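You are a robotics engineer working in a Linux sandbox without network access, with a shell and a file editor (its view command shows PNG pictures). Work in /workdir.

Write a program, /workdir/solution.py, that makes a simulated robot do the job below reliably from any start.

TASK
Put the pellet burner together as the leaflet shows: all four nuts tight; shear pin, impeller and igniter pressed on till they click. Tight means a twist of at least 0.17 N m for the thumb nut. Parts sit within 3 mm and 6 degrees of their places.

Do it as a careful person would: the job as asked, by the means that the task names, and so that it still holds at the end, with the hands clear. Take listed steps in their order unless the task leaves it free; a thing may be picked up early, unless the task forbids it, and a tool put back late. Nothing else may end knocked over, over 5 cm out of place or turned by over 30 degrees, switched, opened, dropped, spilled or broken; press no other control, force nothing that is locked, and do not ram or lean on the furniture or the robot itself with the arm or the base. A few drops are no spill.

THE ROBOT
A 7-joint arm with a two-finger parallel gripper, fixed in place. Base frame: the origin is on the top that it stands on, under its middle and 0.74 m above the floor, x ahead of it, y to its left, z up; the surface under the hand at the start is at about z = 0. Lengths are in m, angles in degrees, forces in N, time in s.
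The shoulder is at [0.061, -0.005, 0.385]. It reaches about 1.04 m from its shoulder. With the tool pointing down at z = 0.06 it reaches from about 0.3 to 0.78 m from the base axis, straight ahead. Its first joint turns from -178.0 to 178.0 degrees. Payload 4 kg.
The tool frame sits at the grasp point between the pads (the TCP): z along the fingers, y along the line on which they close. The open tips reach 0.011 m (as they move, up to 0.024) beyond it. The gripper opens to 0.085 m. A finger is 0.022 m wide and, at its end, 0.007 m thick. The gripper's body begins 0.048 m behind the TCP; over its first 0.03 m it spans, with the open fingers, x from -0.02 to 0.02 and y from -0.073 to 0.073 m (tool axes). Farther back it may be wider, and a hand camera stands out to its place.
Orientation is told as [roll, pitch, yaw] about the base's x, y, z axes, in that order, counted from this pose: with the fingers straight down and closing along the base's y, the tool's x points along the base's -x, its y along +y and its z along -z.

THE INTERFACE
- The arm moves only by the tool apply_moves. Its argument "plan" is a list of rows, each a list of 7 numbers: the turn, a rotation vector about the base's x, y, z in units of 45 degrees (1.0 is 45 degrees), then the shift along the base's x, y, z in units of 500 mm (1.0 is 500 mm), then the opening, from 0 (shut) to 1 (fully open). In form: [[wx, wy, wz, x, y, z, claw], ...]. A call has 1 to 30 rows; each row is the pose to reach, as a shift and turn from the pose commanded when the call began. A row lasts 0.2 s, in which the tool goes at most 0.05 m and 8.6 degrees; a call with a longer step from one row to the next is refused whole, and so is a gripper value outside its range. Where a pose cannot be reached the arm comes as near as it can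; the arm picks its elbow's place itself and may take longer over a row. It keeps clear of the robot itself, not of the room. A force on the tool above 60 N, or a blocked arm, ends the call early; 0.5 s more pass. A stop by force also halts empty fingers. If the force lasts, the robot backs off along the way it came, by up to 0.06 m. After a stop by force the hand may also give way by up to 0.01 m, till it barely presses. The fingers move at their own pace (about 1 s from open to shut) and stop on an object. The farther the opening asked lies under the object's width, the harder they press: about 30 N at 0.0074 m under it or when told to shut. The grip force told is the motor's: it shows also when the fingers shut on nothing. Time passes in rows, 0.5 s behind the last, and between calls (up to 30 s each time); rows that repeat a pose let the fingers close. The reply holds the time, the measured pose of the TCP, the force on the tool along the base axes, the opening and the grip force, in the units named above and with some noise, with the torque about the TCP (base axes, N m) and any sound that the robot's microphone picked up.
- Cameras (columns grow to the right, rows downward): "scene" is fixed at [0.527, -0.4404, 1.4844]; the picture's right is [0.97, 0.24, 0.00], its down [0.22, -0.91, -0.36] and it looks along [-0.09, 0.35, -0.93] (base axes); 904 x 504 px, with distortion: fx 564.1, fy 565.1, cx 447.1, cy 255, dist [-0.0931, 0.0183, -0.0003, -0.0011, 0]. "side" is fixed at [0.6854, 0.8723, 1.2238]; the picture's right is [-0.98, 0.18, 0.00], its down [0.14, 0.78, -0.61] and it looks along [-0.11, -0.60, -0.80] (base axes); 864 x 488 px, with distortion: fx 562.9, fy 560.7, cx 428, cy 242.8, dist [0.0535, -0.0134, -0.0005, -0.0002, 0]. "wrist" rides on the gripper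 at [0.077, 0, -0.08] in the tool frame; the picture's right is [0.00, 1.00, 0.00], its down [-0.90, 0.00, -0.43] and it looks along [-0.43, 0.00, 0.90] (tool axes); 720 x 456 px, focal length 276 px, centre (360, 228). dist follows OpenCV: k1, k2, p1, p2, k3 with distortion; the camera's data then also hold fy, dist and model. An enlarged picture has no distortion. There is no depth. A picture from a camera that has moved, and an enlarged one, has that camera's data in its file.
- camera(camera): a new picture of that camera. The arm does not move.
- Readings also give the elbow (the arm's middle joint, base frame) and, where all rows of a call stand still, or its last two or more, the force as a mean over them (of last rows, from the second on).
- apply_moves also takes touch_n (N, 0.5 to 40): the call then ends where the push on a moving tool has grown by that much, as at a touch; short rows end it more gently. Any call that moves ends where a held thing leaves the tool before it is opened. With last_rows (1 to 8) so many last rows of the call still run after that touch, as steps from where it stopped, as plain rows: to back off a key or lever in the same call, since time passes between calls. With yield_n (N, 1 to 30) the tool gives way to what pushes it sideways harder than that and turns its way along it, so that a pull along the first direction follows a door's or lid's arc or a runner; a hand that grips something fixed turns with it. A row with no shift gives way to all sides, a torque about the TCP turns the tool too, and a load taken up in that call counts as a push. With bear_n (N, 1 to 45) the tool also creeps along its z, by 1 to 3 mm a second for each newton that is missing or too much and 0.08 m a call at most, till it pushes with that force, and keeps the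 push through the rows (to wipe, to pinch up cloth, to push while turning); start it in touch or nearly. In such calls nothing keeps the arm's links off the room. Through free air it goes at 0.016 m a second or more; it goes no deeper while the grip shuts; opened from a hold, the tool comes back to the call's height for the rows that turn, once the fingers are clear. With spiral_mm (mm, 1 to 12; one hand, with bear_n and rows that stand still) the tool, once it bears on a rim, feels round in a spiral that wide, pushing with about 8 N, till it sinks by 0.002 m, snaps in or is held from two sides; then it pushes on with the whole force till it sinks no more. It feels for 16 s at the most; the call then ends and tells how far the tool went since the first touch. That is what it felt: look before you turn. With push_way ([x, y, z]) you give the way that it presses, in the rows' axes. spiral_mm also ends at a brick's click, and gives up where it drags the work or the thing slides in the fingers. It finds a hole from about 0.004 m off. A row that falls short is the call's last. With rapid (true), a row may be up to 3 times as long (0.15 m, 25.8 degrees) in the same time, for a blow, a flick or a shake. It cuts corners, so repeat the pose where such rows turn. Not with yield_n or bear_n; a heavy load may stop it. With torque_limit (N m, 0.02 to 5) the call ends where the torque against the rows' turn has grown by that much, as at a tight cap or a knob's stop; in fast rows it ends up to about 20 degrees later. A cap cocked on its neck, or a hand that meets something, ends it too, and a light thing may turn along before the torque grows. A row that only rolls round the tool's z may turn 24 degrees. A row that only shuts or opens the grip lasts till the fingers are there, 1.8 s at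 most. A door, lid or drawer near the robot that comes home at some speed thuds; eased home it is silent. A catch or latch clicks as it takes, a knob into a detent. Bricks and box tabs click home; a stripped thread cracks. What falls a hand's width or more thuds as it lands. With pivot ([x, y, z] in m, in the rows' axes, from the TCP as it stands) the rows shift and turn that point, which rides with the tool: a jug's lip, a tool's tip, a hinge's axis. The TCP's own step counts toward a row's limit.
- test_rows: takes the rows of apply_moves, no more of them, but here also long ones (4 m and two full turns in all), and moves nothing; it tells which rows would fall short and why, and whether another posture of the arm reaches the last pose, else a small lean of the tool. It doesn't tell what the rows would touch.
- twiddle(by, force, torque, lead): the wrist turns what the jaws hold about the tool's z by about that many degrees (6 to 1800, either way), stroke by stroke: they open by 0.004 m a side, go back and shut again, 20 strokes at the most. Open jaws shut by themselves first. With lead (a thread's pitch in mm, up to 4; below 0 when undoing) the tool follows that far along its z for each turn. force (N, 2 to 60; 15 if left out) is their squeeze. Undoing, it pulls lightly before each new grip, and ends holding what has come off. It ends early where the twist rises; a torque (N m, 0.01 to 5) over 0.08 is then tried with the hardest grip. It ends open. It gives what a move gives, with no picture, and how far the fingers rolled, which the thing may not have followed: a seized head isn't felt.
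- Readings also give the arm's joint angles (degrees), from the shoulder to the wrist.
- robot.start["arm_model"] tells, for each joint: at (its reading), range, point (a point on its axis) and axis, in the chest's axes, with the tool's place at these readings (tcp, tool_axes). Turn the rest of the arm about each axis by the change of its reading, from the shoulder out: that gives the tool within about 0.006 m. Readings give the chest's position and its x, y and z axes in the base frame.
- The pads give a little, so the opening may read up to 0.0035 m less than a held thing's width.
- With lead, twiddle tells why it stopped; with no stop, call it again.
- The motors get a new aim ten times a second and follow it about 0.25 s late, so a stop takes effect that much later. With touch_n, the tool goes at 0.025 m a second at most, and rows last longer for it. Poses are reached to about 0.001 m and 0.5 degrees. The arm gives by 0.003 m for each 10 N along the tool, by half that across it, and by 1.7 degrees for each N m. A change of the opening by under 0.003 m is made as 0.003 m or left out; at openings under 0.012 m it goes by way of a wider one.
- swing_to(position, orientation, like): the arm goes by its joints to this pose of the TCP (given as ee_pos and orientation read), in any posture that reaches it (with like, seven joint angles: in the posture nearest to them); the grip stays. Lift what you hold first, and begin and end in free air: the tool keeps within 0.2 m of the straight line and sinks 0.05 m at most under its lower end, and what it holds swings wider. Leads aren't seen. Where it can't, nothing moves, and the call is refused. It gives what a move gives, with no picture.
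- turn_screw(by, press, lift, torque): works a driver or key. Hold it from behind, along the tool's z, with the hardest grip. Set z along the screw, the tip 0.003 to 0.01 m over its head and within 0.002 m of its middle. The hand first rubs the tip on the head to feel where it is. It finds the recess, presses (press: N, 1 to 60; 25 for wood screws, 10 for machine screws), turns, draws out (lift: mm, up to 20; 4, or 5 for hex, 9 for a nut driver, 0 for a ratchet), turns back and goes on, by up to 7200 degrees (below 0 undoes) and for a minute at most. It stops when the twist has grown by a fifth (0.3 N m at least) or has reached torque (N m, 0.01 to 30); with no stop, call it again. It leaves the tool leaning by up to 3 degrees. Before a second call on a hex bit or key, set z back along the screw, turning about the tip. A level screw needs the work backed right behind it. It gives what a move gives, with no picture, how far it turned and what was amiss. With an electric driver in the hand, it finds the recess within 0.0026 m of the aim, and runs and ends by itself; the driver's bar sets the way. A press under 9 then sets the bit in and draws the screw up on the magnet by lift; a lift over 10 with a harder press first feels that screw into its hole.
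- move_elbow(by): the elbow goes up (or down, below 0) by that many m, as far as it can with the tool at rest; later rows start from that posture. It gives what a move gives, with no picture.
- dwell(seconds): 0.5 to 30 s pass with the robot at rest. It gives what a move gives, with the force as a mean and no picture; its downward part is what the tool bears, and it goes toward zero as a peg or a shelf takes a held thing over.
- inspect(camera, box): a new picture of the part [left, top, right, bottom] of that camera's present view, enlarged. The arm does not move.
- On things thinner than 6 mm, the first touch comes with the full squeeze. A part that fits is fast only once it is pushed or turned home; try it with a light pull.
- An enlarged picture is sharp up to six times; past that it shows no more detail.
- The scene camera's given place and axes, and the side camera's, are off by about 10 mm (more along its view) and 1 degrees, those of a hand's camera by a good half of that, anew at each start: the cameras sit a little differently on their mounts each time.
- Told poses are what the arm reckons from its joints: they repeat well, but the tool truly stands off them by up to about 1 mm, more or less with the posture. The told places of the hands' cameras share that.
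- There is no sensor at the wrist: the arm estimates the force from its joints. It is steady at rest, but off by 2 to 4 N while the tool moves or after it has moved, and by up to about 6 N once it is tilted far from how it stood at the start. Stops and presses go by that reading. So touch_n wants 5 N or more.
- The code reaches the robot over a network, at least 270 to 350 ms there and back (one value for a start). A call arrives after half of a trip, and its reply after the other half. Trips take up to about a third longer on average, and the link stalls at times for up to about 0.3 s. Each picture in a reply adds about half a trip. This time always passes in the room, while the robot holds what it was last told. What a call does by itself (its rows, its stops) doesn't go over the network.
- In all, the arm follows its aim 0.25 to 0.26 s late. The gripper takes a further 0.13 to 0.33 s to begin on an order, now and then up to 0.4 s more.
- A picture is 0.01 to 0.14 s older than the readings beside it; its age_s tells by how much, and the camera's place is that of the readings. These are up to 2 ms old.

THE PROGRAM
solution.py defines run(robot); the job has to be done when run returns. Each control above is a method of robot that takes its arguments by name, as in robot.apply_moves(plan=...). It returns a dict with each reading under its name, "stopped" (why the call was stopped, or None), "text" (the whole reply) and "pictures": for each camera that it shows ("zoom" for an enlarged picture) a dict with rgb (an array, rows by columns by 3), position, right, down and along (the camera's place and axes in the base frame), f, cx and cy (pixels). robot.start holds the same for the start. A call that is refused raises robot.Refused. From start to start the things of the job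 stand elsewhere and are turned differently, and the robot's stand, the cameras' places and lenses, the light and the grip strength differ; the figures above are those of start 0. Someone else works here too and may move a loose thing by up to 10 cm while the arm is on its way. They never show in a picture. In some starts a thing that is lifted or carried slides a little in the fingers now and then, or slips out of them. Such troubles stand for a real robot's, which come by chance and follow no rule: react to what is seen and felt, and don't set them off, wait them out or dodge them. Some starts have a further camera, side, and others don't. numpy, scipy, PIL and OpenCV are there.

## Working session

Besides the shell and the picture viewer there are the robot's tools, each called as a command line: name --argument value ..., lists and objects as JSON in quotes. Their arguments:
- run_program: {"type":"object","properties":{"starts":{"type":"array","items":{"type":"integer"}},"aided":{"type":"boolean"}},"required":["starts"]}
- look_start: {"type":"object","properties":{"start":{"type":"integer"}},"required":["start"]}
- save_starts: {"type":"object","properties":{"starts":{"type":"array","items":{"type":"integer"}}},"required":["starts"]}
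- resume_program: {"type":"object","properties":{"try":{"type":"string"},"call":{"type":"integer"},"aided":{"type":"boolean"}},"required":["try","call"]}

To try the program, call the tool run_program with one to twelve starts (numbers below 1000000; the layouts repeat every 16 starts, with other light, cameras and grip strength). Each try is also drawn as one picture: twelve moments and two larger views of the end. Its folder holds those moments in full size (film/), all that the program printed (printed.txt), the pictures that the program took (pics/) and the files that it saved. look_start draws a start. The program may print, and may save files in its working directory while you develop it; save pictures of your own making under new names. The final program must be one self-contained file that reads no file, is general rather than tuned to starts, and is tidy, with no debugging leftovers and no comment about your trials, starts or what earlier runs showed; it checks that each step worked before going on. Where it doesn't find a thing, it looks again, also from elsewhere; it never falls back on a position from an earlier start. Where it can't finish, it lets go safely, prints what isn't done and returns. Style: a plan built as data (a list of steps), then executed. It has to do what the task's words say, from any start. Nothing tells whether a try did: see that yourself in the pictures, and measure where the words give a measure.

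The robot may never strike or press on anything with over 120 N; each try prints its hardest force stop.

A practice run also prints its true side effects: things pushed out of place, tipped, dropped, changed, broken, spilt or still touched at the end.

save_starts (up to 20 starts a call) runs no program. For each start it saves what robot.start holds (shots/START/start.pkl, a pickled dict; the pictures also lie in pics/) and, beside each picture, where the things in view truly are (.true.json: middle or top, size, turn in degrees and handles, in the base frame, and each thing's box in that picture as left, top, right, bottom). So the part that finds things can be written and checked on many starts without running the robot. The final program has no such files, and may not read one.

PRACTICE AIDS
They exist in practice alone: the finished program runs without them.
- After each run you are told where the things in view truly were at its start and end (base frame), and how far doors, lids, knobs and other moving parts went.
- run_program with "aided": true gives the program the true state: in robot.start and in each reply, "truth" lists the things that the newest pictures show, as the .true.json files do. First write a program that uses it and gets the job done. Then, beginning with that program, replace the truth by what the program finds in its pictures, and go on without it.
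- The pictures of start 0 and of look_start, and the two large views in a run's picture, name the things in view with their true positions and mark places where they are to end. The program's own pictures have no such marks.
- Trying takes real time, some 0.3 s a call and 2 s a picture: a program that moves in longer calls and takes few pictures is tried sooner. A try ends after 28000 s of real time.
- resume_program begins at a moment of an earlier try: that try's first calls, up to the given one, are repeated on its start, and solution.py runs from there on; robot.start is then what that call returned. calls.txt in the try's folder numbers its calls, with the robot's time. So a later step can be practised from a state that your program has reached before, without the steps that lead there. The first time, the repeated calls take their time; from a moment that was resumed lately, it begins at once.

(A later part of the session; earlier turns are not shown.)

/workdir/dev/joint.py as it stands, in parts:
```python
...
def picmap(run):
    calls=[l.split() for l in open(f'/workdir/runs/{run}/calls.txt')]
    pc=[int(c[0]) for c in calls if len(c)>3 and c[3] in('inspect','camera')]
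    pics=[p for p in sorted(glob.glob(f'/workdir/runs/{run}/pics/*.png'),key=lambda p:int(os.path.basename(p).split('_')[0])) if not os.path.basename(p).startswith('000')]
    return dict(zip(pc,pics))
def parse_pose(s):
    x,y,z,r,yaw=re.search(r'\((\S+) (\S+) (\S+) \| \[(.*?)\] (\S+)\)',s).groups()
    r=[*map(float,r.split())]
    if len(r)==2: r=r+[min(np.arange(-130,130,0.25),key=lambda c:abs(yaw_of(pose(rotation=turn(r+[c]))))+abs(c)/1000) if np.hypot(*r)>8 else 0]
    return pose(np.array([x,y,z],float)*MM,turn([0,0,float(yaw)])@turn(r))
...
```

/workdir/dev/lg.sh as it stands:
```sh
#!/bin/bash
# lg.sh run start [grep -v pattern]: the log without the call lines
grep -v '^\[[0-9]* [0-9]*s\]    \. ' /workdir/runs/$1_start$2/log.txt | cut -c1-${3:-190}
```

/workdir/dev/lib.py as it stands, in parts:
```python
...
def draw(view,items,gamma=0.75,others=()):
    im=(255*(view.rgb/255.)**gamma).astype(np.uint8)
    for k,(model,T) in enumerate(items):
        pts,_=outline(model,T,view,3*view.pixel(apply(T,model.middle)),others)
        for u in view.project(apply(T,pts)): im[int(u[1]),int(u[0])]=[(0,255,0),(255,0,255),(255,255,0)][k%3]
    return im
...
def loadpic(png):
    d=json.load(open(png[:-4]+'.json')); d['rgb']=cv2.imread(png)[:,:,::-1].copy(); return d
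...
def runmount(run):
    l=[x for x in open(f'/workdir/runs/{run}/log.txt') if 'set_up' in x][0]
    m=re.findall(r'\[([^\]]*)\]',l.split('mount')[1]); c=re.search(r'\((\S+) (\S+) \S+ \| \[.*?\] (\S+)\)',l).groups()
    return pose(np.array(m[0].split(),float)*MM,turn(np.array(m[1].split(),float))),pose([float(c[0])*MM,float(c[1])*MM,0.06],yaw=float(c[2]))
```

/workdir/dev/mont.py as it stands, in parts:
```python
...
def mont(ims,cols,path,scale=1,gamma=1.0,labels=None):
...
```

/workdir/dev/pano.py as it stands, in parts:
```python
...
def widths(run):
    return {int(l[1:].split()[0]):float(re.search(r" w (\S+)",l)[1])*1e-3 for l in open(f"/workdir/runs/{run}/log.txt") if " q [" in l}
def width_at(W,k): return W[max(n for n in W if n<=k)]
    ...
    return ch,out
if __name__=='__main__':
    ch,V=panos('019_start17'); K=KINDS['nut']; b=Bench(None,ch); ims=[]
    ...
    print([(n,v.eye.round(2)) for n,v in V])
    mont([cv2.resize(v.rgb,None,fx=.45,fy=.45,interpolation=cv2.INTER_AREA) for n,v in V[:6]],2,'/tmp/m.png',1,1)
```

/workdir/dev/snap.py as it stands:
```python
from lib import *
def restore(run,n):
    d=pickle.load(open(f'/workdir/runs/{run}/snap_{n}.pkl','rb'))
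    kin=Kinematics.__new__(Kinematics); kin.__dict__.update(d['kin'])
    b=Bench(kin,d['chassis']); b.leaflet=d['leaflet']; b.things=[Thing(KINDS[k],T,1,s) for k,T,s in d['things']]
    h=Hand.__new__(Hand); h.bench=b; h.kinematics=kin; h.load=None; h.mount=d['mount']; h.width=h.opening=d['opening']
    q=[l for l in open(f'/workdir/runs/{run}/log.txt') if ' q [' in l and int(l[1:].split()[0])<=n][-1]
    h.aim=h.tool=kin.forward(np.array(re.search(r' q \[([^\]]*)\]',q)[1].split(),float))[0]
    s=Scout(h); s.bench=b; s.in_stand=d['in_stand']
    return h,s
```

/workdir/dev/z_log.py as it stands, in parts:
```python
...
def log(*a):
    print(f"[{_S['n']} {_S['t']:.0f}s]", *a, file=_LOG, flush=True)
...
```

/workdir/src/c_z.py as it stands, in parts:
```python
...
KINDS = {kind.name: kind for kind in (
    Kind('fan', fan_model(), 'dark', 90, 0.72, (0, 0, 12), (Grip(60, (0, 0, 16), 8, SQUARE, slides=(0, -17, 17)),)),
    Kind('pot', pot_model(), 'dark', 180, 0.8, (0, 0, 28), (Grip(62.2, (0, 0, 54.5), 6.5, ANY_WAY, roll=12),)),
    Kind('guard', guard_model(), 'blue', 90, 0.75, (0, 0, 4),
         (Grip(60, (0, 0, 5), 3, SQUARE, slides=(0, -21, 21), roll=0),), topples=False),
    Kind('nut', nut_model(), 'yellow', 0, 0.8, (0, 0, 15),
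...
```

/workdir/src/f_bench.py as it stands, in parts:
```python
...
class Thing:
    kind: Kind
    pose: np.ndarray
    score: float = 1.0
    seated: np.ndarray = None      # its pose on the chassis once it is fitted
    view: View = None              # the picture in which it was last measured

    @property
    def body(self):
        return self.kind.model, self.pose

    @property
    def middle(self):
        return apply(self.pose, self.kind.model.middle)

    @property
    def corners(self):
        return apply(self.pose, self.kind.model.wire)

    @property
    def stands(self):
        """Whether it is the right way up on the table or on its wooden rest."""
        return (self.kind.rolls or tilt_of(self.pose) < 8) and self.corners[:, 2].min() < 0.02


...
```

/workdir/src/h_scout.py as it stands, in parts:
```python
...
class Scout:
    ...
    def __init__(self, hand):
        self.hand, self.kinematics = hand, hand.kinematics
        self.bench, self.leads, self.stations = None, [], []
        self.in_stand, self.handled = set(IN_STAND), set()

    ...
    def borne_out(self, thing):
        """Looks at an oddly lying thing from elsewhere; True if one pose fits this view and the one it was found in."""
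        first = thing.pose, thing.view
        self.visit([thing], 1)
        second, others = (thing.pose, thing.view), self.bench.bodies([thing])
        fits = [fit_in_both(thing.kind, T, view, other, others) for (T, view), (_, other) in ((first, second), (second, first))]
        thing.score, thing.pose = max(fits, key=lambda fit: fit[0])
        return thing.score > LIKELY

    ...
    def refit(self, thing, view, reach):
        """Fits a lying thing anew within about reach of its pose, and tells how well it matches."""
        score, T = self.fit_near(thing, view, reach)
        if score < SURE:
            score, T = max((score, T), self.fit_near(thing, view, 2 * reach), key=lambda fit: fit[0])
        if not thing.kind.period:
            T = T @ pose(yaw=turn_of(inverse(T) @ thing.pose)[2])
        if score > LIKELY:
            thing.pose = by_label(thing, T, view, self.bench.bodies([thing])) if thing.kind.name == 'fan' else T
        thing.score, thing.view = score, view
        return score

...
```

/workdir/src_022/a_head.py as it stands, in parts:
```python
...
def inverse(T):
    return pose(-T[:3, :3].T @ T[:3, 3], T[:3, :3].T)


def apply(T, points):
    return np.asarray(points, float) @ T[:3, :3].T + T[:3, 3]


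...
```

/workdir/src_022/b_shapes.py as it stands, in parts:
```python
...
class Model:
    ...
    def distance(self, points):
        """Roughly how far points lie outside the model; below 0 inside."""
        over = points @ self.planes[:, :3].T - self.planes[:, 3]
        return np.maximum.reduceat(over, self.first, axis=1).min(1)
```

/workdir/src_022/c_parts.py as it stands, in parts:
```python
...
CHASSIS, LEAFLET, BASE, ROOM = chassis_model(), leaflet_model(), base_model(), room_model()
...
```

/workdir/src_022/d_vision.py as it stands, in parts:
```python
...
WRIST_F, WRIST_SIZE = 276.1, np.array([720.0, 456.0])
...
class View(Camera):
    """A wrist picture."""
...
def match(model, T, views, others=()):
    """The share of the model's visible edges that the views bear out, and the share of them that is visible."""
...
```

```bash
cd /workdir; dev/lg.sh 023 56 200 | sed -n '/DROP pot/,/GIVEUP/p' | head -32; echo; dev/lg.sh 023 56 200 | sed -n '/DROP funnel/,/GIVEUP/p' | head -16; cat dev/joint.py | head -30
```

```text
[84 166s] DROP pot how 0.30 (230.9 -242.7 105.3 | [-0.3  0.2] 90.3)
[86 169s] PRINT pot: test drop
[89 173s] refit pot 0.21 (230.8 -242.7 104.9 | [-0.2  0. ] 90.2) d[0. 0. 0.] r[-0.  0.  0.] vs-truth [ 0.72 -1.69 61.52] yaw 13 tilt 34 
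[99 193s] refit pot 0.41 (236.6 -262.6 63.4 | [ 36.7 -32.4  11.1] -134.6) d[0. 0. 0.] r[0. 0. 0.] vs-truth [2.82 0.38 9.89] yaw -32 tilt 34 
[99 193s] refit pot 0.39 (233.6 -223.4 120.3 | [177.7  -0.1   3.4] -97.2) d[0. 0. 0.] r[0. 0. 0.] vs-truth [ 2.29 16.59 17.73] yaw 6 tilt 34 
[102 199s] refit pot 0.33 (287.5 -141.4 125.2 | [ 43.1 -76.7  38.2] 126.2) d[0. 0. 0.] r[0. 0. 0.] vs-truth [87.08 99.22 54.3 ] yaw 49 tilt 34 cpu 3
[108 207s] refit nut 0.95 (40.6 -252.5 0.0 | [0.  0.4] 2.4) d[ 0.13  0.15 -0.3 ] r[ 0.03 -0.22 -0.  ] vs-truth [-0.3   0.48 -0.47] yaw 0 tilt 0 
[108 207s] refit funnel 1.02 (374.0 -284.0 0.1 | [ 0.  -0.1] 92.7) d[ 2.76 -0.99  0.44] r[-0.17 -0.07  0.77] vs-truth [1.   0.98 0.12] yaw -0 tilt 0 
[111 225s] refit pot 0.82 (230.7 -256.9 48.6 | [33.4 -5.2  1.6] -171.6) d[-0.55  0.44 -0.73] r[0.14 6.7  9.34] vs-truth [0.61 0.63 0.23] yaw -69 tilt 34 
[114 231s] refit pot 0.73 (230.6 -257.1 48.5 | [32.7 -8.   2.3] -167.3) d[-0.16 -0.2  -0.15] r[0.12 2.94 4.25] vs-truth [0.49 0.37 0.13] yaw -64 tilt 34 cpu 3
[114 231s] look_round [ 230.72 -242.69  134.52] cpu 33
[114 231s] choose == pot hold (0.1 -0.0 68.7 | [  0. -16.] -10.0) w 62 cost 2.3 open 76 cpu 4
[118 247s] refit pot 0.76 (230.5 -256.7 48.4 | [33.2 -4.8  1.4] -172.4) d[-0.28  0.38 -0.33] r[ 0.28 -0.6  -1.11] vs-truth [0.47 0.71 0.13] yaw -69 tilt 34 cpu 4
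[123 260s] gauge d[-0.4   0.2  -0.04] r[ 0.02  0.06 -0.4 ] m [0.44 0.89] vs-truth [1.54 1.43 0.45] yaw -69 tilt 34 
[129 278s] sink by 28.0 -> -10.0 off [298.79 382.41] 
[132 281s] refit pot 0.64 (528.6 140.9 -0.2 | [-0.1  0.1] -64.1) d[-0.4  -0.32 -0.24] r[ 0.02  0.13 -4.08] vs-truth [ 0.72  0.92 -0.57] yaw -69 tilt 0 
[132 281s] lay_aside  
[132 281s] FIT fan snap 132
[133 281s] check sits fan 1.01 (-19.4 60.6 0.7 | [ 0.  -0.1] 0.2) d[-0.17 -0.61  0.73] r[-0.11 -0.01  0.  ] vs-truth [0.14 0.25 0.33] yaw 0 tilt 0 
[133 281s] FIT pot snap 133
[133 281s] choose == pot hold (-1.1 0.0 67.3 | [ 0. -5.] -0.0) w 62 cost 0.4 open 76 
[137 289s] refit pot 0.63 (528.7 140.5 0.0 | [-0.1  0. ] -62.5) d[ 0.08 -0.46  0.26] r[-0.03 -0.03  1.56] vs-truth [ 0.78  0.47 -0.3 ] yaw -68 tilt 0 
[142 299s] gauge d[-0.14  0.43  0.02] r[-0.03 -0.02 -0.01] m [0.48 0.9 ] vs-truth [ 0.4   1.32 -0.03] yaw -67 tilt 0 
[148 314s] gauge d[-0.16  0.1   0.19] r[-0.13 -0.07  0.32] m [0.5 0.9] vs-truth [0.14 1.09 0.74] yaw -67 tilt 0 
[149 314s] sight_seat d[0.64 0.39 0.31] r[ 0.    0.   -0.02] mouth [0. 0.] m [0.74 0.42] 
[151 320s] sink by 49.9 -> 16.5 off [ 0.96 -2.71] 
[154 323s] gauge d[-0.49 -0.75 -0.14] r[ 0.8  -0.63  0.24] m [0.48 0.89] vs-truth [0.47 0.62 0.28] yaw -70 tilt 1 
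[155 323s] sight_seat d[-0.24 -0.01 -0.24] r[0. 0. 0.] mouth [0. 0.] m [0.7  0.41] 
[160 332s] sink by 50.3 -> 13.7 off [ 1.23 -2.65] 
[163 335s] gauge d[-2.27 -0.08  0.86] r[ 0.   -3.37 -2.81] m [0.49 0.87] vs-truth [ 0.6   1.65 -0.49] yaw -73 tilt 3 
[164 335s] sight_seat d[ 0.09  0.34 -0.21] r[ 0.    0.   -0.02] mouth [0. 0.] m [0.66 0.43] 
[166 337s] gauge d[-0.07  0.15  0.05] r[-0.15 -0.02 -0.07] m [0.47 0.87] vs-truth [0.94 1.62 0.39] yaw -73 tilt 0 

[1159 2259s] DROP funnel how 0.68 (230.4 -106.3 164.8 | [-0.3  0.3] 89.8)
[1161 2263s] PRINT funnel: test drop
[1164 2267s] refit funnel 0.37 (230.4 -106.4 164.0 | [-0.2  0.1] 89.7) d[0. 0. 0.] r[ 0. -0.  0.] vs-truth [-169.73  449.68  167.09] yaw 10 tilt 66 
[1171 2274s] refit rest 1.30 (410.8 -88.1 -0.9 | [-2.3  0.8] -89.7) d[ 0.19 -0.01  0.11] r[0.13 0.37 0.03]  
[1174 2285s] refit funnel 0.31 (154.5 -118.4 64.2 | [-0.8 -3.6] 87.8) d[0. 0. 0.] r[0. 0. 0.] vs-truth [-245.91  436.21   67.2 ] yaw 8 tilt 66 
[1174 2285s] refit funnel 0.29 (157.5 -121.3 67.3 | [ 1.6 -2. ] -0.8) d[0. 0. 0.] r[0. 0. 0.] vs-truth [-243.34  434.04   70.31] yaw 9 tilt 66 
[1177 2289s] refit funnel 0.40 (233.8 -116.9 113.4 | [ 0.8 -7.2] 87.8) d[0. 0. 0.] r[0. 0. 0.] vs-truth [-165.96  436.22  116.24] yaw 8 tilt 66 
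[1177 2289s] refit funnel 0.15 (230.5 -105.8 99.3 | [0. 0.] 89.7) d[0. 0. 0.] r[0. 0. 0.] vs-truth [-169.55  450.2   102.34] yaw 10 tilt 66 
[1180 2294s] refit funnel 0.37 (255.4 -24.7 98.1 | [  1.  -59.2   0.6] 95.3) d[0. 0. 0.] r[0. 0. 0.] vs-truth [-142.32  511.6    89.89] yaw 15 tilt 66 
[1183 2300s] refit funnel 0.55 (315.3 -48.3 118.7 | [180.    0.   -0.3] -179.7) d[0. 0. 0.] r[0. 0. 0.] vs-truth [-84.58 507.66  75.62] yaw 10 tilt 66 
[1189 2304s] refit rest 0.92 (410.2 -87.9 -0.5 | [-0.4  0.3] -90.1) d[-0.63  0.13  0.33] r[-0.53 -1.97 -0.48]  
[1192 2314s] refit funnel 0.79 (318.0 -110.1 158.4 | [-177.4   -0.1   -4.5] -179.8) d[-1.12 -4.26  6.64] r[ 1.54 -0.72 -0.89] vs-truth [-83.17 444.83 115.39] yaw 10 tilt 66 
[1192 2314s] refit funnel 0.58 (334.8 -103.7 79.3 | [ 6.8 -1.6] -0.3) d[0. 0. 0.] r[0. 0. 0.] vs-truth [-65.81 449.55  82.23] yaw 10 tilt 66 
[1195 2320s] refit funnel 0.66 (319.6 -97.7 148.3 | [-176.9    0.1    2.8] -178.5) d[  1.57  12.45 -10.04] r[-0.51 -4.76  1.31] vs-truth [-79.66 457.07 105.34] yaw 12 tilt 66 
[1198 2325s] refit funnel 0.37 (324.6 -156.7 98.2 | [8. 1.] 89.8) d[0. 0. 0.] r[0. 0. 0.] vs-truth [-72.2  399.67 101.04] yaw 10 tilt 66 
[1200 2328s] refit funnel 0.38 (320.1 -157.8 66.6 | [ 2.7  8.  -0.2] 0.1) d[0. 0. 0.] r[0. 0. 0.] vs-truth [-76.72 397.09  69.42] yaw 10 tilt 66 
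"""development: joint fit of shape parameters over logged refit / sits pictures"""
import sys; sys.path.insert(0,'/workdir/dev')
from lib import *
def picmap(run):
    calls=[l.split() for l in open(f'/workdir/runs/{run}/calls.txt')]
    pc=[int(c[0]) for c in calls if len(c)>3 and c[3] in('inspect','camera')]
    pics=[p for p in sorted(glob.glob(f'/workdir/runs/{run}/pics/*.png'),key=lambda p:int(os.path.basename(p).split('_')[0])) if not os.path.basename(p).startswith('000')]
    return dict(zip(pc,pics))
def parse_pose(s):
    x,y,z,r,yaw=re.search(r'\((\S+) (\S+) (\S+) \| \[(.*?)\] (\S+)\)',s).groups()
    r=[*map(float,r.split())]
    if len(r)==2: r=r+[min(np.arange(-130,130,0.25),key=lambda c:abs(yaw_of(pose(rotation=turn(r+[c]))))+abs(c)/1000) if np.hypot(*r)>8 else 0]
    return pose(np.array([x,y,z],float)*MM,turn([0,0,float(yaw)])@turn(r))
def collect(name,runs=None,least=0.7,with_truth=False):
    out=[]
    for d in runs or sorted(glob.glob('/workdir/runs/01*')):
        run=os.path.basename(d)
        if not os.path.exists(f'/workdir/runs/{run}/log.txt'): continue
        try: mount,ch=runmount(run)
        except Exception: continue
        pm=picmap(run); w=0.085
        for l in open(f'/workdir/runs/{run}/log.txt'):
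            m=re.match(r'\[(\d+) ',l)
            if not m: continue
            n=int(m.group(1)); ww=re.search(r' w (\d+\.\d) g ',l)
            if ww: w=float(ww.group(1))*MM
            m=re.search(rf'(refit|sits) {name} (?:True )?(\d\.\d+)',l)
            if m and float(m.group(2))>least and n in pm:
                T=parse_pose(l); T=ch@T if m.group(1)=='sits' else T
                tr=re.search(r'vs-truth \[(.*?)\] yaw (\S+) tilt (\S+)',l)
```

```bash
cd /workdir; for k in 50 51; do ls -la --time-style=full-iso runs/023_start$k | grep -v snap | head; tail -4 runs/023_start$k/log.txt | cut -c1-250; grep PRINT runs/023_start$k/log.txt | cut -c1-150; done; grep END runs/023*/log.txt; ls -la --time-style=full-iso runs/023*/log.txt; df -h /workdir | tail -1; free -g | head -2; du -sh runs
```

```text
total 316
drwxr-xr-x   4 agent agent   4096 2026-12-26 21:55:21.140460047 +0000 .
drwxr-xr-x 120 agent agent   4096 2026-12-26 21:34:31.536414375 +0000 ..
drwxr-xr-x   2 agent agent  24576 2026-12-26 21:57:53.371458464 +0000 .link
-rw-r--r--   1 agent agent  57497 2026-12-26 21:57:53.532465617 +0000 log.txt
drwxr-xr-x   2 agent agent  12288 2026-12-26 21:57:53.371147934 +0000 pics
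-rw-r--r--   1 agent agent    167 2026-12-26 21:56:03.895782489 +0000 printed.txt
-rw-r--r--   1 agent agent 128736 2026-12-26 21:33:58.428204713 +0000 solution.py
[436 843s] refit motor 0.47 (348.2 38.7 111.5 | [144.9  12.2 -48.5] 41.8) d[0. 0. 0.] r[0. 0. 0.] vs-truth [120.32 -77.5  -32.07] yaw 82 tilt 14 cpu 2
[437 850s]    . swing_to   p [197.4 159.5 246.2] F [-1. -1.  1.] Mz -0.19 w 85.1 g 0 q [ 46   3  -3 140   0  37  69]  
[438 851s]    . apply_moves 1  p [198.4 158.8 245.2] F [-0.  1. -0.] Mz -0.28 w 85.1 g 0 q [ 46   3  -3 140   1  37  68]  
[442 851s] refit impeller 1.01 (313.5 274.3 -0.1 | [-0.   0.1] 20.8) d[ 0.75 -0.22  0.03] r[-0.03  0.16 -0.05] vs-truth [ 0.52  1.27 -0.13] yaw -0 tilt 0 
[57 120s] PRINT fan: a swing was stopped: the held thing left the tool; the commanded pose is now the measured one
[105 196s] PRINT pot: test drop
[381 734s] PRINT bearing: the bearing does not go in
[411 786s] PRINT motor: test drop
total 372
drwxr-xr-x   4 agent agent   4096 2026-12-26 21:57:18.380464332 +0000 .
drwxr-xr-x 120 agent agent   4096 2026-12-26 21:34:31.536414375 +0000 ..
drwxr-xr-x   2 agent agent  32768 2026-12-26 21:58:35.800467162 +0000 .link
-rw-r--r--   1 agent agent  67410 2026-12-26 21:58:22.964466693 +0000 log.txt
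drwxr-xr-x   2 agent agent  12288 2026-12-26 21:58:35.768731927 +0000 pics
-rw-r--r--   1 agent agent    380 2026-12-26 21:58:00.698454917 +0000 printed.txt
-rw-r--r--   1 agent agent 128736 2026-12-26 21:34:30.695453410 +0000 solution.py
[488 929s] refit pin 0.42 (278.4 -78.7 144.3 | [ 0.2 -0.4] -110.2) d[0. 0. 0.] r[-0. -0. -0.] vs-truth [175.37 -24.56 150.85] yaw -0 tilt 92 
[489 933s]    . swing_to   p [302.7 -86.1 256.9] F [-1. -1. -0.] Mz -0.18 w 28.2 g 0 q [-25   0  -5 142   0  26   0]  
[490 934s]    . apply_moves 1  p [302.2 -86.  256.4] F [-2. -1. -0.] Mz -0.16 w 28.2 g 0 q [-25   0  -5 142   0  26   0]  
[491 936s]    . apply_moves 1  p [301.7 -86.7 256.4] F [-1. -1. -0.] Mz -0.08 w 85.1 g 0 q [-25   0  -5 142   0  26   0]  mean force: [-1.46, -1.13, -0.26]
[112 218s] PRINT guard: test drop
[346 658s] PRINT bearing: test drop
[370 699s] PRINT bearing: the bearing lies in the way
[385 726s] PRINT bearing: the fingers met something on their way
[389 734s] PRINT bearing: the bearing needs another hold
[393 745s] PRINT bearing: the bearing needs another hold
[404 764s] PRINT bearing: the fingers did not close on the bearing
[412 778s] PRINT bearing: the fingers did not close on the bearing
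[412 778s] PRINT GIVEUP bearing the bearing could not be fitted
[430 808s] PRINT motor: test drop
[485 926s] PRINT pin: test drop
runs/023_start52/log.txt:[957 1930s] END rss 754 cpu 305
runs/023_start53/log.txt:[626 1276s] END rss 619 cpu 233
runs/023_start54/log.txt:[1537 3126s] END rss 793 cpu 545
runs/023_start55/log.txt:[799 1558s] END rss 726 cpu 210
runs/023_start56/log.txt:[1375 2720s] END rss 843 cpu 353
runs/023_start57/log.txt:[1467 2737s] END rss 712 cpu 567
-rw-r--r-- 1 agent agent  57497 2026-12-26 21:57:53.532465617 +0000 runs/023_start50/log.txt
-rw-r--r-- 1 agent agent  67410 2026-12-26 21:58:22.964466693 +0000 runs/023_start51/log.txt
-rw-r--r-- 1 agent agent 126217 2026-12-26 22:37:51.352553255 +0000 runs/023_start52/log.txt
-rw-r--r-- 1 agent agent  85389 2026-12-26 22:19:44.628513536 +0000 runs/023_start53/log.txt
-rw-r--r-- 1 agent agent 185524 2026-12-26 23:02:28.608607248 +0000 runs/023_start54/log.txt
-rw-r--r-- 1 agent agent 104649 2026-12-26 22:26:46.652528961 +0000 runs/023_start55/log.txt
-rw-r--r-- 1 agent agent 167268 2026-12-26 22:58:07.720597713 +0000 runs/023_start56/log.txt
-rw-r--r-- 1 agent agent 152021 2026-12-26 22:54:57.448590758 +0000 runs/023_start57/log.txt
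/dev/vda        252G  7.2G   75G   9% /
               total        used        free      shared  buff/cache   available
Mem:               3           0           3           0           0           3
5.6G	runs
```

```bash
cd /workdir; grep -h END runs/022*/log.txt | tr '\n' ' '; dmesg 2>/dev/null | tail -5; free -m | head -2; ls -la --time-style=full-iso runs/023*/solution.py | cut -c30-; dev/lg.sh 023 57 200 | sed -n '/DROP bearing/,/GIVEUP/p' | grep -v "refit bearing 0\.[0-5]" | cut -c1-190 | head -40;  dev/lg.sh 023 51 200 | sed -n '/DROP bearing/,/GIVEUP/p' | grep -v "refit bearing 0\.[0-5]" | cut -c1-190 | head -40
```

```text
[976 1949s] END rss 367 cpu 128 [1160 2118s] END rss 376 cpu 100 [995 1907s] END rss 367 cpu 116 [2056 4402s] END rss 431 cpu 1512 [1174 2225s] END rss 369 cpu 125 [972 1863s] END rss 371 cpu 107 [960 1880s] END rss 369 cpu 96 [927 1846s] END rss 369 cpu 102 [985 1895s] END rss 378 cpu 87 [1155 2188s] END rss 367 cpu 259 [943 1851s] END rss 368 cpu 135 [937 1810s] END rss 368 cpu 77                total        used        free      shared  buff/cache   available
Mem:            3984         386        3533          13         306        3598
36 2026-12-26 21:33:58.428204713 +0000 runs/023_start50/solution.py
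36 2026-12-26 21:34:30.695453410 +0000 runs/023_start51/solution.py
36 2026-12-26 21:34:00.201803747 +0000 runs/023_start52/solution.py
36 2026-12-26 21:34:29.891736778 +0000 runs/023_start53/solution.py
36 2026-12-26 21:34:31.543659069 +0000 runs/023_start54/solution.py
36 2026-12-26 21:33:59.985212570 +0000 runs/023_start55/solution.py
36 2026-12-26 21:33:59.000788559 +0000 runs/023_start56/solution.py
36 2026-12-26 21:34:26.229956466 +0000 runs/023_start57/solution.py
[367 667s] DROP bearing how 0.34 (280.8 -16.8 165.7 | [ 0.3 -0.2] -90.1)
[369 670s] PRINT bearing: test drop
[379 682s] refit nut 1.00 (142.5 -86.5 0.1 | [-0.1  0. ] -3.3) d[ 0.35 -0.37  0.02] r[-0.01 -0.13  0.  ] vs-truth [ 0.55 -0.53 -0.44] yaw -0 tilt 0 
[379 682s] refit rest 1.32 (461.2 -39.8 -0.6 | [-2.3 -0.4] -90.4) d[ 0.92 -0.58 -0.9 ] r[-0.71  2.08 -0.18]  
[379 682s] refit motor 1.06 (319.0 165.7 -0.3 | [0.  0.1] 119.0) d[ 0.16 -0.21 -0.17] r[-0.17 -0.23 -0.07] vs-truth [ 0.65 -0.24 -0.01] yaw -0 tilt 0 
[379 682s] refit auger 1.09 (434.7 86.3 23.0 | [-11.7   0.9] -84.8) d[-0.13 -0.08  1.27] r[ 0.37 -0.2   0.02] vs-truth [ 1.04 -0.66  1.71] yaw 0 tilt 15 
[379 682s] refit nut 1.00 (416.2 -178.9 23.1 | [-179.9   -0.    -0.1] -167.7) d[ 0.04 -1.25 -0.81] r[-0.06  0.04  0.  ] vs-truth [ 1.2  -0.96 -0.43] yaw 0 tilt 180 
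[382 693s] refit bearing 0.92 (290.9 -15.9 87.8 | [179.8   0.   -0.2] -90.5) d[ 5.29 -7.9  -7.31] r[11.71 -5.38 -0.26] vs-truth [-124.16  -82.89   56.98] yaw 77 tilt 14 
[382 693s] refit bearing 0.85 (276.0 -15.4 75.1 | [90.2 -0.2  0.2] 88.7) d[-26.24  -6.92 -18.06] r[ -1.94  18.17 178.29] vs-truth [-125.17  -82.69   58.07] yaw 76 tilt 14 
[382 693s] refit bearing 0.91 (282.2 -16.2 98.1 | [98.2  1.5 -1.7] 90.2) d[ 6.85 -9.34  0.79] r[ 7.2   8.23 -0.24] vs-truth [-119.14  -83.24   79.16] yaw 77 tilt 14 
[382 693s] refit bearing 0.91 (290.9 -16.0 87.8 | [179.8   0.   -0.2] -90.1) d[ 5.63 -7.37 -5.16] r[ 7.87 -4.24  3.55] vs-truth [-124.14  -82.94   56.96] yaw 77 tilt 14 
[382 693s] refit bearing 0.80 (291.4 -19.1 69.5 | [ 5.8  6.5 -0.3] 89.4) d[ 8.31 -7.1  -0.54] r[ 0.09  0.25 -0.03] vs-truth [-122.24  -84.51   66.1 ] yaw 76 tilt 14 
[385 698s] refit bearing 0.65 (291.5 -1.9 87.6 | [179.9  -0.    0.7] -90.4) d[ 0.59 13.98 -0.18] r[-0.55 -0.1   0.03] vs-truth [-123.55  -69.04   56.8 ] yaw 77 tilt 14 
[385 698s] look_round [280.84 -16.47 179.45] cpu 4
[385 698s] choose == bearing NONE 
[388 703s] refit bearing 0.90 (291.3 -16.9 87.8 | [179.7  -0.    0.1] -89.7) d[11.43 -1.25 19.36] r[ 2.74  4.01 -2.06] vs-truth [-123.79  -83.9    57.04] yaw 77 tilt 14 
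[388 703s] choose == bearing hold (-7.3 1.0 -5.5 | [-158.9    4.5   26.6] 96.4) w 12 cost 5.5 open 28 
[388 703s] PRINT bearing: the bearing lies in the way
[388 703s] choose == bearing hold (-7.3 1.0 -5.5 | [-158.9    4.5   26.6] 96.4) w 12 cost 5.5 open 28 
[392 712s] refit bearing 0.61 (291.3 -16.9 87.8 | [179.7  -0.    0.1] -89.7) d[0. 0. 0.] r[0. 0. 0.] vs-truth [-123.79  -83.9    57.04] yaw 77 tilt 14 
[400 719s] refit nut 1.03 (142.5 -86.2 0.1 | [-0.1  0. ] -3.3) d[-0.06  0.31  0.04] r[-0.    0.01 -0.  ] vs-truth [ 0.49 -0.22 -0.4 ] yaw -0 tilt 0 
[400 719s] refit rest 1.15 (460.3 -39.3 0.1 | [-0.4  0.1] -90.3) d[-0.89  0.46  0.64] r[ 0.5  -1.89  0.12]  
[400 719s] refit motor 1.03 (318.9 165.8 -0.3 | [ 0.1 -0. ] 119.0) d[-0.09  0.07 -0.03] r[0.1  0.18 0.08] vs-truth [ 0.65 -0.25  0.02] yaw 0 tilt 0 
[400 719s] refit auger 1.05 (435.1 86.3 21.6 | [-12.    0.5] -85.0) d[ 0.32  0.01 -1.35] r[-0.43  0.23 -0.16] vs-truth [ 1.13 -0.67  0.95] yaw -0 tilt 15 
[400 719s] refit nut 1.09 (415.9 -178.5 23.1 | [-179.9   -0.    -0.1] -167.7) d[-0.32  0.42  0.03] r[-0.05 -0.01  0.  ] vs-truth [ 0.88 -0.55 -0.4 ] yaw 0 tilt 180 
[403 727s] refit bearing 0.98 (279.2 -11.0 89.2 | [101.9   5.   -6.2] 89.1) d[-29.49   7.17  -0.2 ] r[ -16.94  -13.98 -178.65] vs-truth [-122.34  -78.59   69.34] yaw 76 tilt 14 
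[403 727s] refit bearing 0.73 (290.5 -12.6 87.8 | [179.9  -0. ] -89.6) d[-0.9   4.38 -4.41] r[4.18 0.37 1.58] vs-truth [-124.56  -79.6    56.96] yaw 77 tilt 14 
[403 727s] refit bearing 0.92 (294.9 -11.2 90.3 | [12.5  8.4 -0.9] 90.2) d[ 4.28  6.43 -0.45] r[-6.36  1.27  1.89] vs-truth [-117.07  -76.26   86.65] yaw 77 tilt 14 
[403 727s] refit bearing 1.00 (278.8 -11.1 88.8 | [101.    5.1  -6.3] 89.4) d[-1.12  6.27  3.81] r[-3.4  13.06 -0.27] vs-truth [-122.66  -78.55   69.15] yaw 76 tilt 14 
[406 732s] refit bearing 0.70 (291.6 -34.6 75.0 | [90.   0.5 -0.5] 179.8) d[ 12.75 -23.51 -13.8 ] r[13.76 -3.82 90.73] vs-truth [-123.4   -87.79   58.  ] yaw -13 tilt 14 
[409 738s] refit bearing 0.80 (288.7 -36.7 112.1 | [-176.4   -0.4  -24.7] -179.9) d[-13.18   1.79   0.32] r[-1.06  0.34  0.19] vs-truth [-130.07 -104.15   81.86] yaw -13 tilt 14 
[409 738s] refit bearing 0.88 (296.3 -52.3 96.3 | [85.6 -9.1  8.5] -180.0) d[ -6.65 -24.63  -0.63] r[ -15.4     1.39 -179.24] vs-truth [-118.5  -105.49   80.24] yaw -13 tilt 14 
[409 738s] refit bearing 0.80 (293.6 -17.3 96.6 | [0.5 2.4] 89.9) d[-11.97  15.74   1.86] r[ 1.96  3.29 10.34] vs-truth [-121.28  -83.76   93.37] yaw 77 tilt 14 
[418 754s] refit bearing 0.95 (276.2 -11.2 81.6 | [102.2   4.6  -5.7] 89.4) d[-15.04  23.19   4.68] r[-10.05   2.44 -89.28] vs-truth [-125.36  -78.64   61.68] yaw 76 tilt 14 
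[418 754s] refit bearing 0.81 (291.4 -11.1 90.0 | [179.   -0.1   9.1] -88.1) d[1.94 5.71 1.66] r[-5.01  4.33 -3.76] vs-truth [-123.74  -79.54   59.32] yaw 79 tilt 14 
[421 760s] refit bearing 0.74 (291.8 -31.9 80.7 | [99.3  1.1 -1.3] -179.7) d[ 15.64 -20.72  -0.88] r[ 6.26  1.42 91.07] vs-truth [-123.22  -85.27   61.51] yaw -13 tilt 14 
[427 765s] refit nut 1.00 (142.6 -86.8 0.0 | [-0.2  0.1] -3.3) d[ 0.1  -0.54 -0.06] r[-0.1   0.06  0.  ] vs-truth [ 0.6  -0.74 -0.46] yaw -0 tilt 0 
[427 765s] refit rest 1.11 (460.8 -39.5 0.1 | [-0.2 -0.2] -90.3) d[ 0.44 -0.25  0.05] r[-0.24 -0.22  0.  ]  
[427 765s] refit motor 0.96 (319.0 165.7 -0.4 | [0.1 0.1] 119.1) d[ 0.17 -0.09 -0.1 ] r[-0.11 -0.16  0.07] vs-truth [ 0.7  -0.28 -0.14] yaw 0 tilt 0 
[427 765s] refit auger 1.07 (435.2 86.3 22.2 | [-13.3   0.7] -84.9) d[0.15 0.03 0.53] r[0.08 1.33 0.09] vs-truth [ 1.39 -0.63  1.21] yaw 0 tilt 15 
[344 656s] DROP bearing how 0.50 (279.9 -115.7 165.2 | [-0.2 -0.1] 90.2)
[346 658s] PRINT bearing: test drop
[356 668s] refit rest 1.29 (460.3 -139.1 0.7 | [0.7 0.3] -89.8) d[ 0.94 -0.04  0.6 ] r[-0.24 -0.8   0.42]  
[356 668s] refit nut 0.95 (142.1 -265.7 0.1 | [-0.1  0.2] -7.7) d[-0.49 -1.45 -0.19] r[-0.51  0.15  0.  ] vs-truth [-0.9  -0.67 -0.4 ] yaw 0 tilt 0 
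[356 668s] refit impeller 1.01 (450.7 16.3 0.1 | [ 0.  -0.1] 43.1) d[ 0.44 -0.09 -0.14] r[-0.1  -0.01 -0.  ] vs-truth [-0.32  1.31  0.04] yaw 0 tilt 0 
[358 673s] refit bearing 1.05 (271.8 -118.6 74.9 | [89.9 -0.2  0.2] 90.0) d[-32.03   2.2  -19.01] r[  -7.2     7.67 -179.47] vs-truth [-35.42  -9.55   8.88] yaw 21 tilt 90 
[358 673s] refit bearing 1.06 (283.7 -118.3 87.4 | [179.7   0.   -1.1] -90.3) d[-2.68  1.61 -4.18] r[-0.12 -3.72  1.49] vs-truth [-37.33  -9.14   7.65] yaw 21 tilt 90 
[358 673s] refit bearing 0.90 (283.7 -118.8 60.1 | [0.2 0.1] 90.1) d[ -1.97   1.38 -28.32] r[ -4.62 -10.93   0.32] vs-truth [-37.22  -9.75   7.87] yaw 21 tilt 90 
[358 673s] refit bearing 1.06 (271.8 -118.6 74.9 | [89.9 -0.2  0.2] 90.0) d[ -3.17   2.05 -20.43] r[-4.34 -8.3   0.12] vs-truth [-35.43  -9.55   8.87] yaw 21 tilt 90 
[361 678s] refit bearing 0.89 (308.1 -109.8 73.5 | [ 84.6 -10.2   9.4] -90.4) d[36.29  8.72 -1.35] r[  7.77  19.34 177.79] vs-truth [-26.68  -0.48   8.68] yaw 21 tilt 90 
[364 683s] refit bearing 0.76 (295.5 -118.7 53.1 | [72.8 -0.2  0.2] -86.3) d[4.98 2.15 2.44] r[13.36  2.04  7.59] vs-truth [-38.67 -10.55  -8.77] yaw 25 tilt 90 
[364 683s] refit bearing 0.83 (286.2 -118.1 58.8 | [ 3.7 -4.7  0.2] 89.7) d[ 2.48  0.67 -1.27] r[ 4.81  3.51 -0.29] vs-truth [-33.9  -10.24   6.52] yaw 21 tilt 90 
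[367 688s] look_round [ 279.8  -115.72  178.87] cpu 6
[367 688s] choose == bearing NONE cpu 7
[370 699s] refit bearing 0.72 (288.6 -119.1 60.1 | [ 0.2 -1. ] 89.6) d[10.87 -8.79 21.02] r[-8.73 -0.28 -0.61] vs-truth [-32.32 -10.32   7.86] yaw 21 tilt 90 
[370 699s] choose == bearing hold (11.0 -4.5 32.8 | [-25.3 -45.9 -10.9] -159.8) w 30 cost 7.3 open 49 cpu 3
[370 699s] PRINT bearing: the bearing lies in the way
[370 699s] choose == bearing hold (11.0 -4.5 32.8 | [-25.3 -45.9 -10.9] -159.8) w 30 cost 7.3 open 49 cpu 3
[374 712s] refit bearing 0.64 (281.9 -114.7 58.4 | [-0.2 -4.6] 89.9) d[-6.76  4.34 -1.64] r[ 3.66 -0.38  0.31] vs-truth [-39.17  -6.86   6.17] yaw 21 tilt 90 
[385 726s] refit rest 1.15 (459.4 -139.0 -0.7 | [-1.9 -0.4] -90.1) d[-0.85  0.19 -1.42] r[-0.77  2.69 -0.23]  
[385 726s] refit nut 0.83 (142.0 -265.6 0.1 | [-0.3  0.1] -7.7) d[-0.01  0.14 -0.04] r[-0.15 -0.11  0.  ] vs-truth [-0.93 -0.5  -0.44] yaw 0 tilt 0 
[385 726s] refit impeller 1.01 (450.6 16.5 0.1 | [-0.  -0.1] 43.0) d[-0.14  0.13  0.02] r[-0.02 -0.   -0.03] vs-truth [-0.46  1.44  0.07] yaw 0 tilt 0 
[385 726s] look_round [ 286.26 -106.4    91.98] 
[385 726s] PRINT bearing: the fingers met something on their way
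[385 726s] choose == bearing hold (-0.0 -1.6 35.1 | [-0. -5.] 90.0) w 12 cost 0.8 open 21 
[389 734s] refit bearing 0.75 (291.6 -117.4 59.9 | [-0.3  0.3] 91.0) d[ 9.69 -2.69  1.49] r[-4.95 -0.14  1.05] vs-truth [-25.51  -4.37   7.7 ] yaw 23 tilt 90 
[389 734s] PRINT bearing: the bearing needs another hold
[389 734s] choose == bearing hold (10.9 -4.4 32.6 | [-25.3 -45.9 -10.9] -159.8) w 30 cost 7.4 open 49 cpu 3
[393 745s] refit bearing 0.62 (282.5 -112.7 61.0 | [0.8 7.1] 88.3) d[-9.07  4.69  1.11] r[-6.82  1.07 -2.74] vs-truth [-34.28   1.96   8.7 ] yaw 20 tilt 90 
[393 745s] PRINT bearing: the bearing needs another hold
[393 745s] choose == bearing hold (-0.0 -5.5 36.3 | [ -0. -16.] 90.0) w 12 cost 1.7 open 26 
[398 753s] refit bearing 0.64 (284.2 -113.5 60.0 | [-0.   0.6] 90.7) d[ 1.69 -0.72 -1.02] r[ 6.58 -0.87  2.43] vs-truth [-32.84  -0.33   7.79] yaw 23 tilt 90 
[404 764s] PRINT bearing: the fingers did not close on the bearing
[404 764s] choose == bearing hold (2.0 -2.8 36.4 | [  6.3 -19.9   1.1] 87.8) w 12 cost 3.1 open 27 cpu 2
[407 768s] refit bearing 0.68 (280.8 -113.8 59.3 | [-5.9  2.4  0.1] 90.9) d[-3.33 -0.38 -0.72] r[-1.77 -5.92  0.4 ] vs-truth [-37.59  -0.29   6.99] yaw 23 tilt 90 
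[412 778s] PRINT bearing: the fingers did not close on the bearing
[412 778s] PRINT GIVEUP bearing the bearing could not be fitted
```

```bash
cd /workdir; dev/ed.sh <<'E'
sub('src/f_bench.py','''    view: View = None              # the picture in which it was last measured
''','')
sub('src/h_scout.py','''        thing.score, thing.view = score, view
''','''        thing.score, self.last_view = score, view
''')
sub('src/h_scout.py','''        self.bench, self.leads, self.stations = None, [], []
''','''        self.bench, self.last_view, self.leads, self.stations = None, None, [], []
''')
sub('src/h_scout.py','first = thing.pose, thing.view','first = thing.pose, self.last_view')
sub('src/h_scout.py','second, others = (thing.pose, thing.view)','second, others = (thing.pose, self.last_view)')
E
sed -n 1,73p src/c_parts.py; sed -n 125,177p src/c_parts.py; sed -n 1,122p src/b_shapes.py | sed -n '/^class Model/,$p'
```

```text
# ---------------------------------------------------------------- the burner's parts (mm, origin under the middle)

DECK = 60.0      # height of the chassis' top, which is the origin of the chassis
AXIS = -17.5     # the auger's line on the chassis
FAN_AT, POT_AT, IGNITER_AT = (-20.0, 60.8), (112.3, AXIS), (158.7, 27.7)
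FAN_STUDS = [(FAN_AT[0] + d, FAN_AT[1] + d) for d in (-24.6, 24.6)]
POT_STUDS = [(POT_AT[0], AXIS + d) for d in (62.4, -62.4)]
LYING = pose(rotation=turn([0, 90, 0]))


def stud(r, height, x, y, foot=0.0):
    neck = height - 0.6 * r
    return [cylinder(r, foot, neck, x, y, show='s', n=12), cylinder(r, neck, height, x, y, show='t', n=12, top=0.65 * r)]


def corner_holes(z, facing=1):
    return [line(circle(3.5, x, y, 12), z, facing) for x in (-24.6, 24.6) for y in (-24.6, 24.6)]


def chassis_model():
    pieces = [box(-180.3, 180.3, -97.9, 97.9, -DECK, 0, show='t'), line(circle(20.3, *FAN_AT, 20), 0),
              line(circle(32.7, *POT_AT, 20), 0), line(circle(5.8, *IGNITER_AT, 20), 0),
              box(-52.1, 76.2, AXIS - 16.6, AXIS + 16.6, 0, 4.7, show='t'),
              box(-72.2, -55.3, AXIS - 17.1, AXIS + 17.1, 0, 7, show='t')]
    for side, fan, pot in zip((-1, 1), FAN_STUDS, POT_STUDS):
        def span(a, b):
            return sorted((AXIS + side * a, AXIS + side * b))
        pieces += stud(4, 16.1, -145.6, AXIS + side * 36.1) + stud(2.5, 46, *fan) + stud(2.5, 17.2, *pot)
        pieces += [box(-52.1, 76.2, *span(16.6, 20.6), 0, 17.4, show='s'),
                   loft(rect(-52.1, 76.2, *span(16.6, 20.6)), 17.4, rect(-52.1, 76.2, *span(16.6, 18.7)), 21.2,
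                        show='t'),
                   box(-54.9, -51.4, *span(21, 26.5), 0, 8, show=''), box(75.4, 78.9, *span(21, 26.5), 0, 8, show='')]
        pieces += [box(x - 12, x + 12, *sorted((side * 97.9, side * 121)), -DECK, 7 - DECK, show='') for x in (-130, 130)]
    return Model(pieces)


def fan_model():
    return Model([box(-30, 30, -30, 30, 0, 25, 'dark'), line(circle(26.9, n=32), 25), line(circle(26.9, n=32), 0, -1),
                  cylinder(9.8, 24, 25.2, colour='blue', show='t')] + corner_holes(25) + corner_holes(0, -1))


def guard_model():
    rings = [line(circle(r), 6.8) for r in (21.4, 18.8, 14.4, 11.7)]
    return Model([box(-30, 30, -30, 30, 0, 6.8, 'blue', 'fs'), line(square(30), 8)] + rings + corner_holes(8))


def pot_model():
    return Model([cylinder(27.9, 0, 5, show='f', n=32, top=31.1), cylinder(31.1, 5, 59.3, 0, 0, 'dark', 'st', 32),
                  line(circle(28, n=32), 59.3), box(-12, 12, -74.2, 74.2, 45, 48, 'dark', 'ft')]
                 + [line(circle(3.6, 0, y, 12), 48) for y in (-62.3, 62.3)])


def nut_model():
    return Model([cylinder(6.6, 0, 11.8, colour='yellow', show='fs'), cylinder(12.6, 11.8, 23, colour='yellow', n=12),
                  line(circle(2.8, n=12), 23)])


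def bearing_model():
    return Model([box(-5.9, 5.9, -15, 15, 0, 12, 'white'), box(-5.9, 5.9, -15, -6.9, 12, 27.6, 'white', 'st'),
                  box(-5.9, 5.9, 6.9, 15, 12, 27.6, 'white', 'st')])


def motor_model():
    coupling = [box(21.4, 56, -10, 10, 5.8, 12.5, 'grey', 'fs'), line(circle(3.3, 43.1, 0, 12), 12.5)]
    for side in (-1, 1):
        wall, lip = (rect(21.4, 56, *sorted((side * inner, side * 10))) for inner in (6.7, 8.1))
        coupling += [loft(wall, 12.5, wall, 21.9, show='s'), loft(wall, 21.9, lip, 24.7, show='st')]
    return Model([box(-21.8, 21.8, -46.1, 46.1, 0, 3.9, 'grey', 't'), box(-21.4, 21.4, -24.3, 24.3, 3.9, 38.4, 'grey', 'so'),
                  box(-19.75, 19.75, -8, 21.8, 38.4, 58.3, 'grey', 'st'), box(-13.5, 13.5, -23.4, -8, 40, 55.7, 'orange', 'o'),
                  cylinder(8, 58.3, 62.5, 0, 6, 'yellow'), *stud(2.5, 74.6, 0, 6, 62.5), *coupling,
                  line(circle(5, 0, -36.2, 12), 3.9), line(circle(5, 0, 36.2, 12), 3.9)])



def mug_model():
    return Model([cylinder(38.5, 0, 94, colour='yellow'), line(circle(35), 94)])


def leaflet_model():
    sheet = box(-210, 210, 0, 299, -2, 0, show='t').moved(pose([0, 0, 6 * MM], turn([60, 0, 0])))
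    return Model([sheet, box(-210, 210, 0, 190, 0, 6, show=''), box(-210, 210, 140, 190, 6, 235, show='')])


def base_model():
    """The robot's own foot, plate, column and mast."""
    return Model([cylinder(122, 0, 69), box(-127, 122, -131, 217, 69, 103), cylinder(55, 103, 430, 60, 0, n=12),
                  cylinder(52, 103, 120, -55, 168, n=12), cylinder(38, 120, 900, -55, 168, n=12)])


def room_model():
    """The table that the chassis is screwed to, and the wall behind it."""
    return Model([box(-650, 650, -425, 450, -300, 0), box(-1200, 1200, 450, 900, 0, 1500)])


def at_mm(x, y, z):
    return pose(np.array([x, y, z]) * MM)


IN_STAND = {'igniter': at_mm(-20, 0, 8), 'pin': at_mm(20, 0, 38)}
CHASSIS, LEAFLET, BASE, ROOM = chassis_model(), leaflet_model(), base_model(), room_model()
MAST, MUG_HANDLE = Model([cylinder(58, 120, 1100, -55, 168, n=12)]), Model([cylinder(72, 15, 85, n=12)])


def hand_boxes(opening):
    """Boxes (x0, x1, y0, y1, z0, z1; mm in the tool frame) round the hand and wrist at this opening (m)."""
    half, tip = opening / MM / 2, tip_reach(opening) / MM
    knuckle = 57 + 0.39 * half
    finger = [(-11, 11, half, half + 7.5, tip - 20, tip), (-11, 11, half, half + 13, tip - 38, tip - 20),
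              (-14, 14, half + 3, half + 24, tip - 48, tip - 38), (-20, 20, half + 2, half + 31, tip - 62, tip - 48),
              (-20, 20, 0, knuckle, -95, min(tip - 62, -48))]
    mirrored = [(x0, x1, -y1, -y0, z0, z1) for x0, x1, y0, y1, z0, z1 in finger]
    body = [(-40, 40, -42, 42, -142, -68), (-47, 47, -47, 47, -355, -142), (30, 108, -24, 24, -122, -68),
            (-64, -30, -28, 28, -135, -68), (30, 88, -52, 52, -180, -135)]
    return np.array(finger + mirrored + body)


def tip_reach(opening):
    """How far the finger tips stand beyond the tool point at this opening."""
    return (np.sqrt(57.15 ** 2 - (opening / MM / 2 - 4.9) ** 2) - 32.4) * MM


@functools.cache
def finger_model(opening):
    return Model([box(*b, show='') for b in hand_boxes(opening)[[0, 1, 2, 3, 5, 6, 7, 8]]])


class Model:
    def __init__(self, pieces):
        self.pieces = pieces
        self.edges = np.vstack([p.edges for p in pieces])
        self.solids = [p for p in pieces if p.planes is not None]
        self.corners = np.vstack([p.corners for p in self.solids])
        self.low, self.high = self.corners.min(0), self.corners.max(0)
        self.middle = (self.low + self.high) / 2
        self.radius = np.linalg.norm(self.corners - self.middle, axis=1).max()
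        self.planes = np.vstack([p.planes for p in self.solids])
        self.first = np.cumsum([0] + [len(p.planes) for p in self.solids[:-1]])

    def wire(self):
        """Points along all edges."""
        lines = [self.edges[:, :6]]
        for low, high in (np.split(solid.corners, 2) for solid in self.solids):
            lines += [np.hstack(pair) for pair in ((low, high), (low, np.roll(low, 1, 0)), (high, np.roll(high, 1, 0)))]
        lines = np.vstack(lines)
        return np.unique(dotted(lines[:, :3], lines[:, 3:], max(3 * MM, self.radius / 70)).round(4), axis=0)

    def entry(self, eye, points, grow=0.0):
        """For each ray from eye and each solid: the share of the way to its point at which it enters, or inf."""
        normals = self.planes[:, :3]
        rate = (points - eye) @ normals.T
        rate[np.abs(rate) < 1e-12] = 1e-12
        share = (self.planes[:, 3] + grow - normals @ eye) / rate
        enter = np.maximum.reduceat(np.where(rate < 0, share, -np.inf), self.first, axis=1)
        leave = np.minimum.reduceat(np.where(rate > 0, share, np.inf), self.first, axis=1)
        return np.where((enter < leave) & (leave > 0), enter, np.inf)

    def hides(self, eye, points, grow=-0.25 * MM):
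        return self.entry(eye, points, grow).min(1) < 1

    def distance(self, points):
        """Roughly how far points lie outside the model; below 0 inside."""
        over = points @ self.planes[:, :3].T - self.planes[:, 3]
        return np.maximum.reduceat(over, self.first, axis=1).min(1)
```

```bash
cd /workdir/dev; cat > fp.py <<'E'
"""refits of run 023.. over the chassis, with truth"""
from pano import *
from snap import restore
def cases(runs):
    for d in runs:
        run=os.path.basename(d)
        if not os.path.exists(d+'/calls.txt'): continue
        mount,ch=runmount(run); pm=picmap(run); W=widths(run); snaps=sorted(int(re.findall(r'snap_(\d+)',f)[0]) for f in glob.glob(d+'/snap_*'))
        for l in open(d+'/log.txt'):
            m=re.match(r'\[(\d+) \d+s\] refit (\w+) (\d\.\d+).*vs-truth \[(.*?)\] yaw (\S+) tilt (\S+)',l)
            if not m or float(m[3])<0.62 or int(m[1]) not in pm or int(m[1])<snaps[0]: continue
            n=int(m[1]); T=parse_pose(l); K=KINDS[m[2]]
            if CHASSIS.distance(apply(inverse(ch),apply(T,K.model.middle)[None])*[1,1,0])[0]>0.002: continue
            p=loadpic(pm[n])
            if abs(p['f']-2*WRIST_F)<2: continue
            h,s=restore(run,max(k for k in snaps if k<=n)); b=s.bench
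            b.things=[t for t in b.things if t.kind is not K or (t.seated is not None and K.count>1)]
            yield run,n,K,T,View(p,mount,width_at(W,n)),b,float(m[3]),np.linalg.norm(np.array(m[4].split(),float))
if __name__=='__main__':
    ims=[];seen=set()
    for run,n,K,T,v,b,sc,err in cases(sorted(glob.glob('/workdir/runs/023_*'))):
        if err>40 and (run,K.name,n//40) not in seen and len(ims)<12:
            seen.add((run,K.name,n//40)); im=draw(v,[(K.model,T)]+[(CHASSIS,b.chassis)]); cv2.putText(im,f'{run[-2:]} {n} {K.name} {sc}',(10,30),0,1,(255,0,0),2); ims.append(im)
    mont(ims,3,'/tmp/m.png',1,.9)
E
python fp.py
```

```text
(no output)
```

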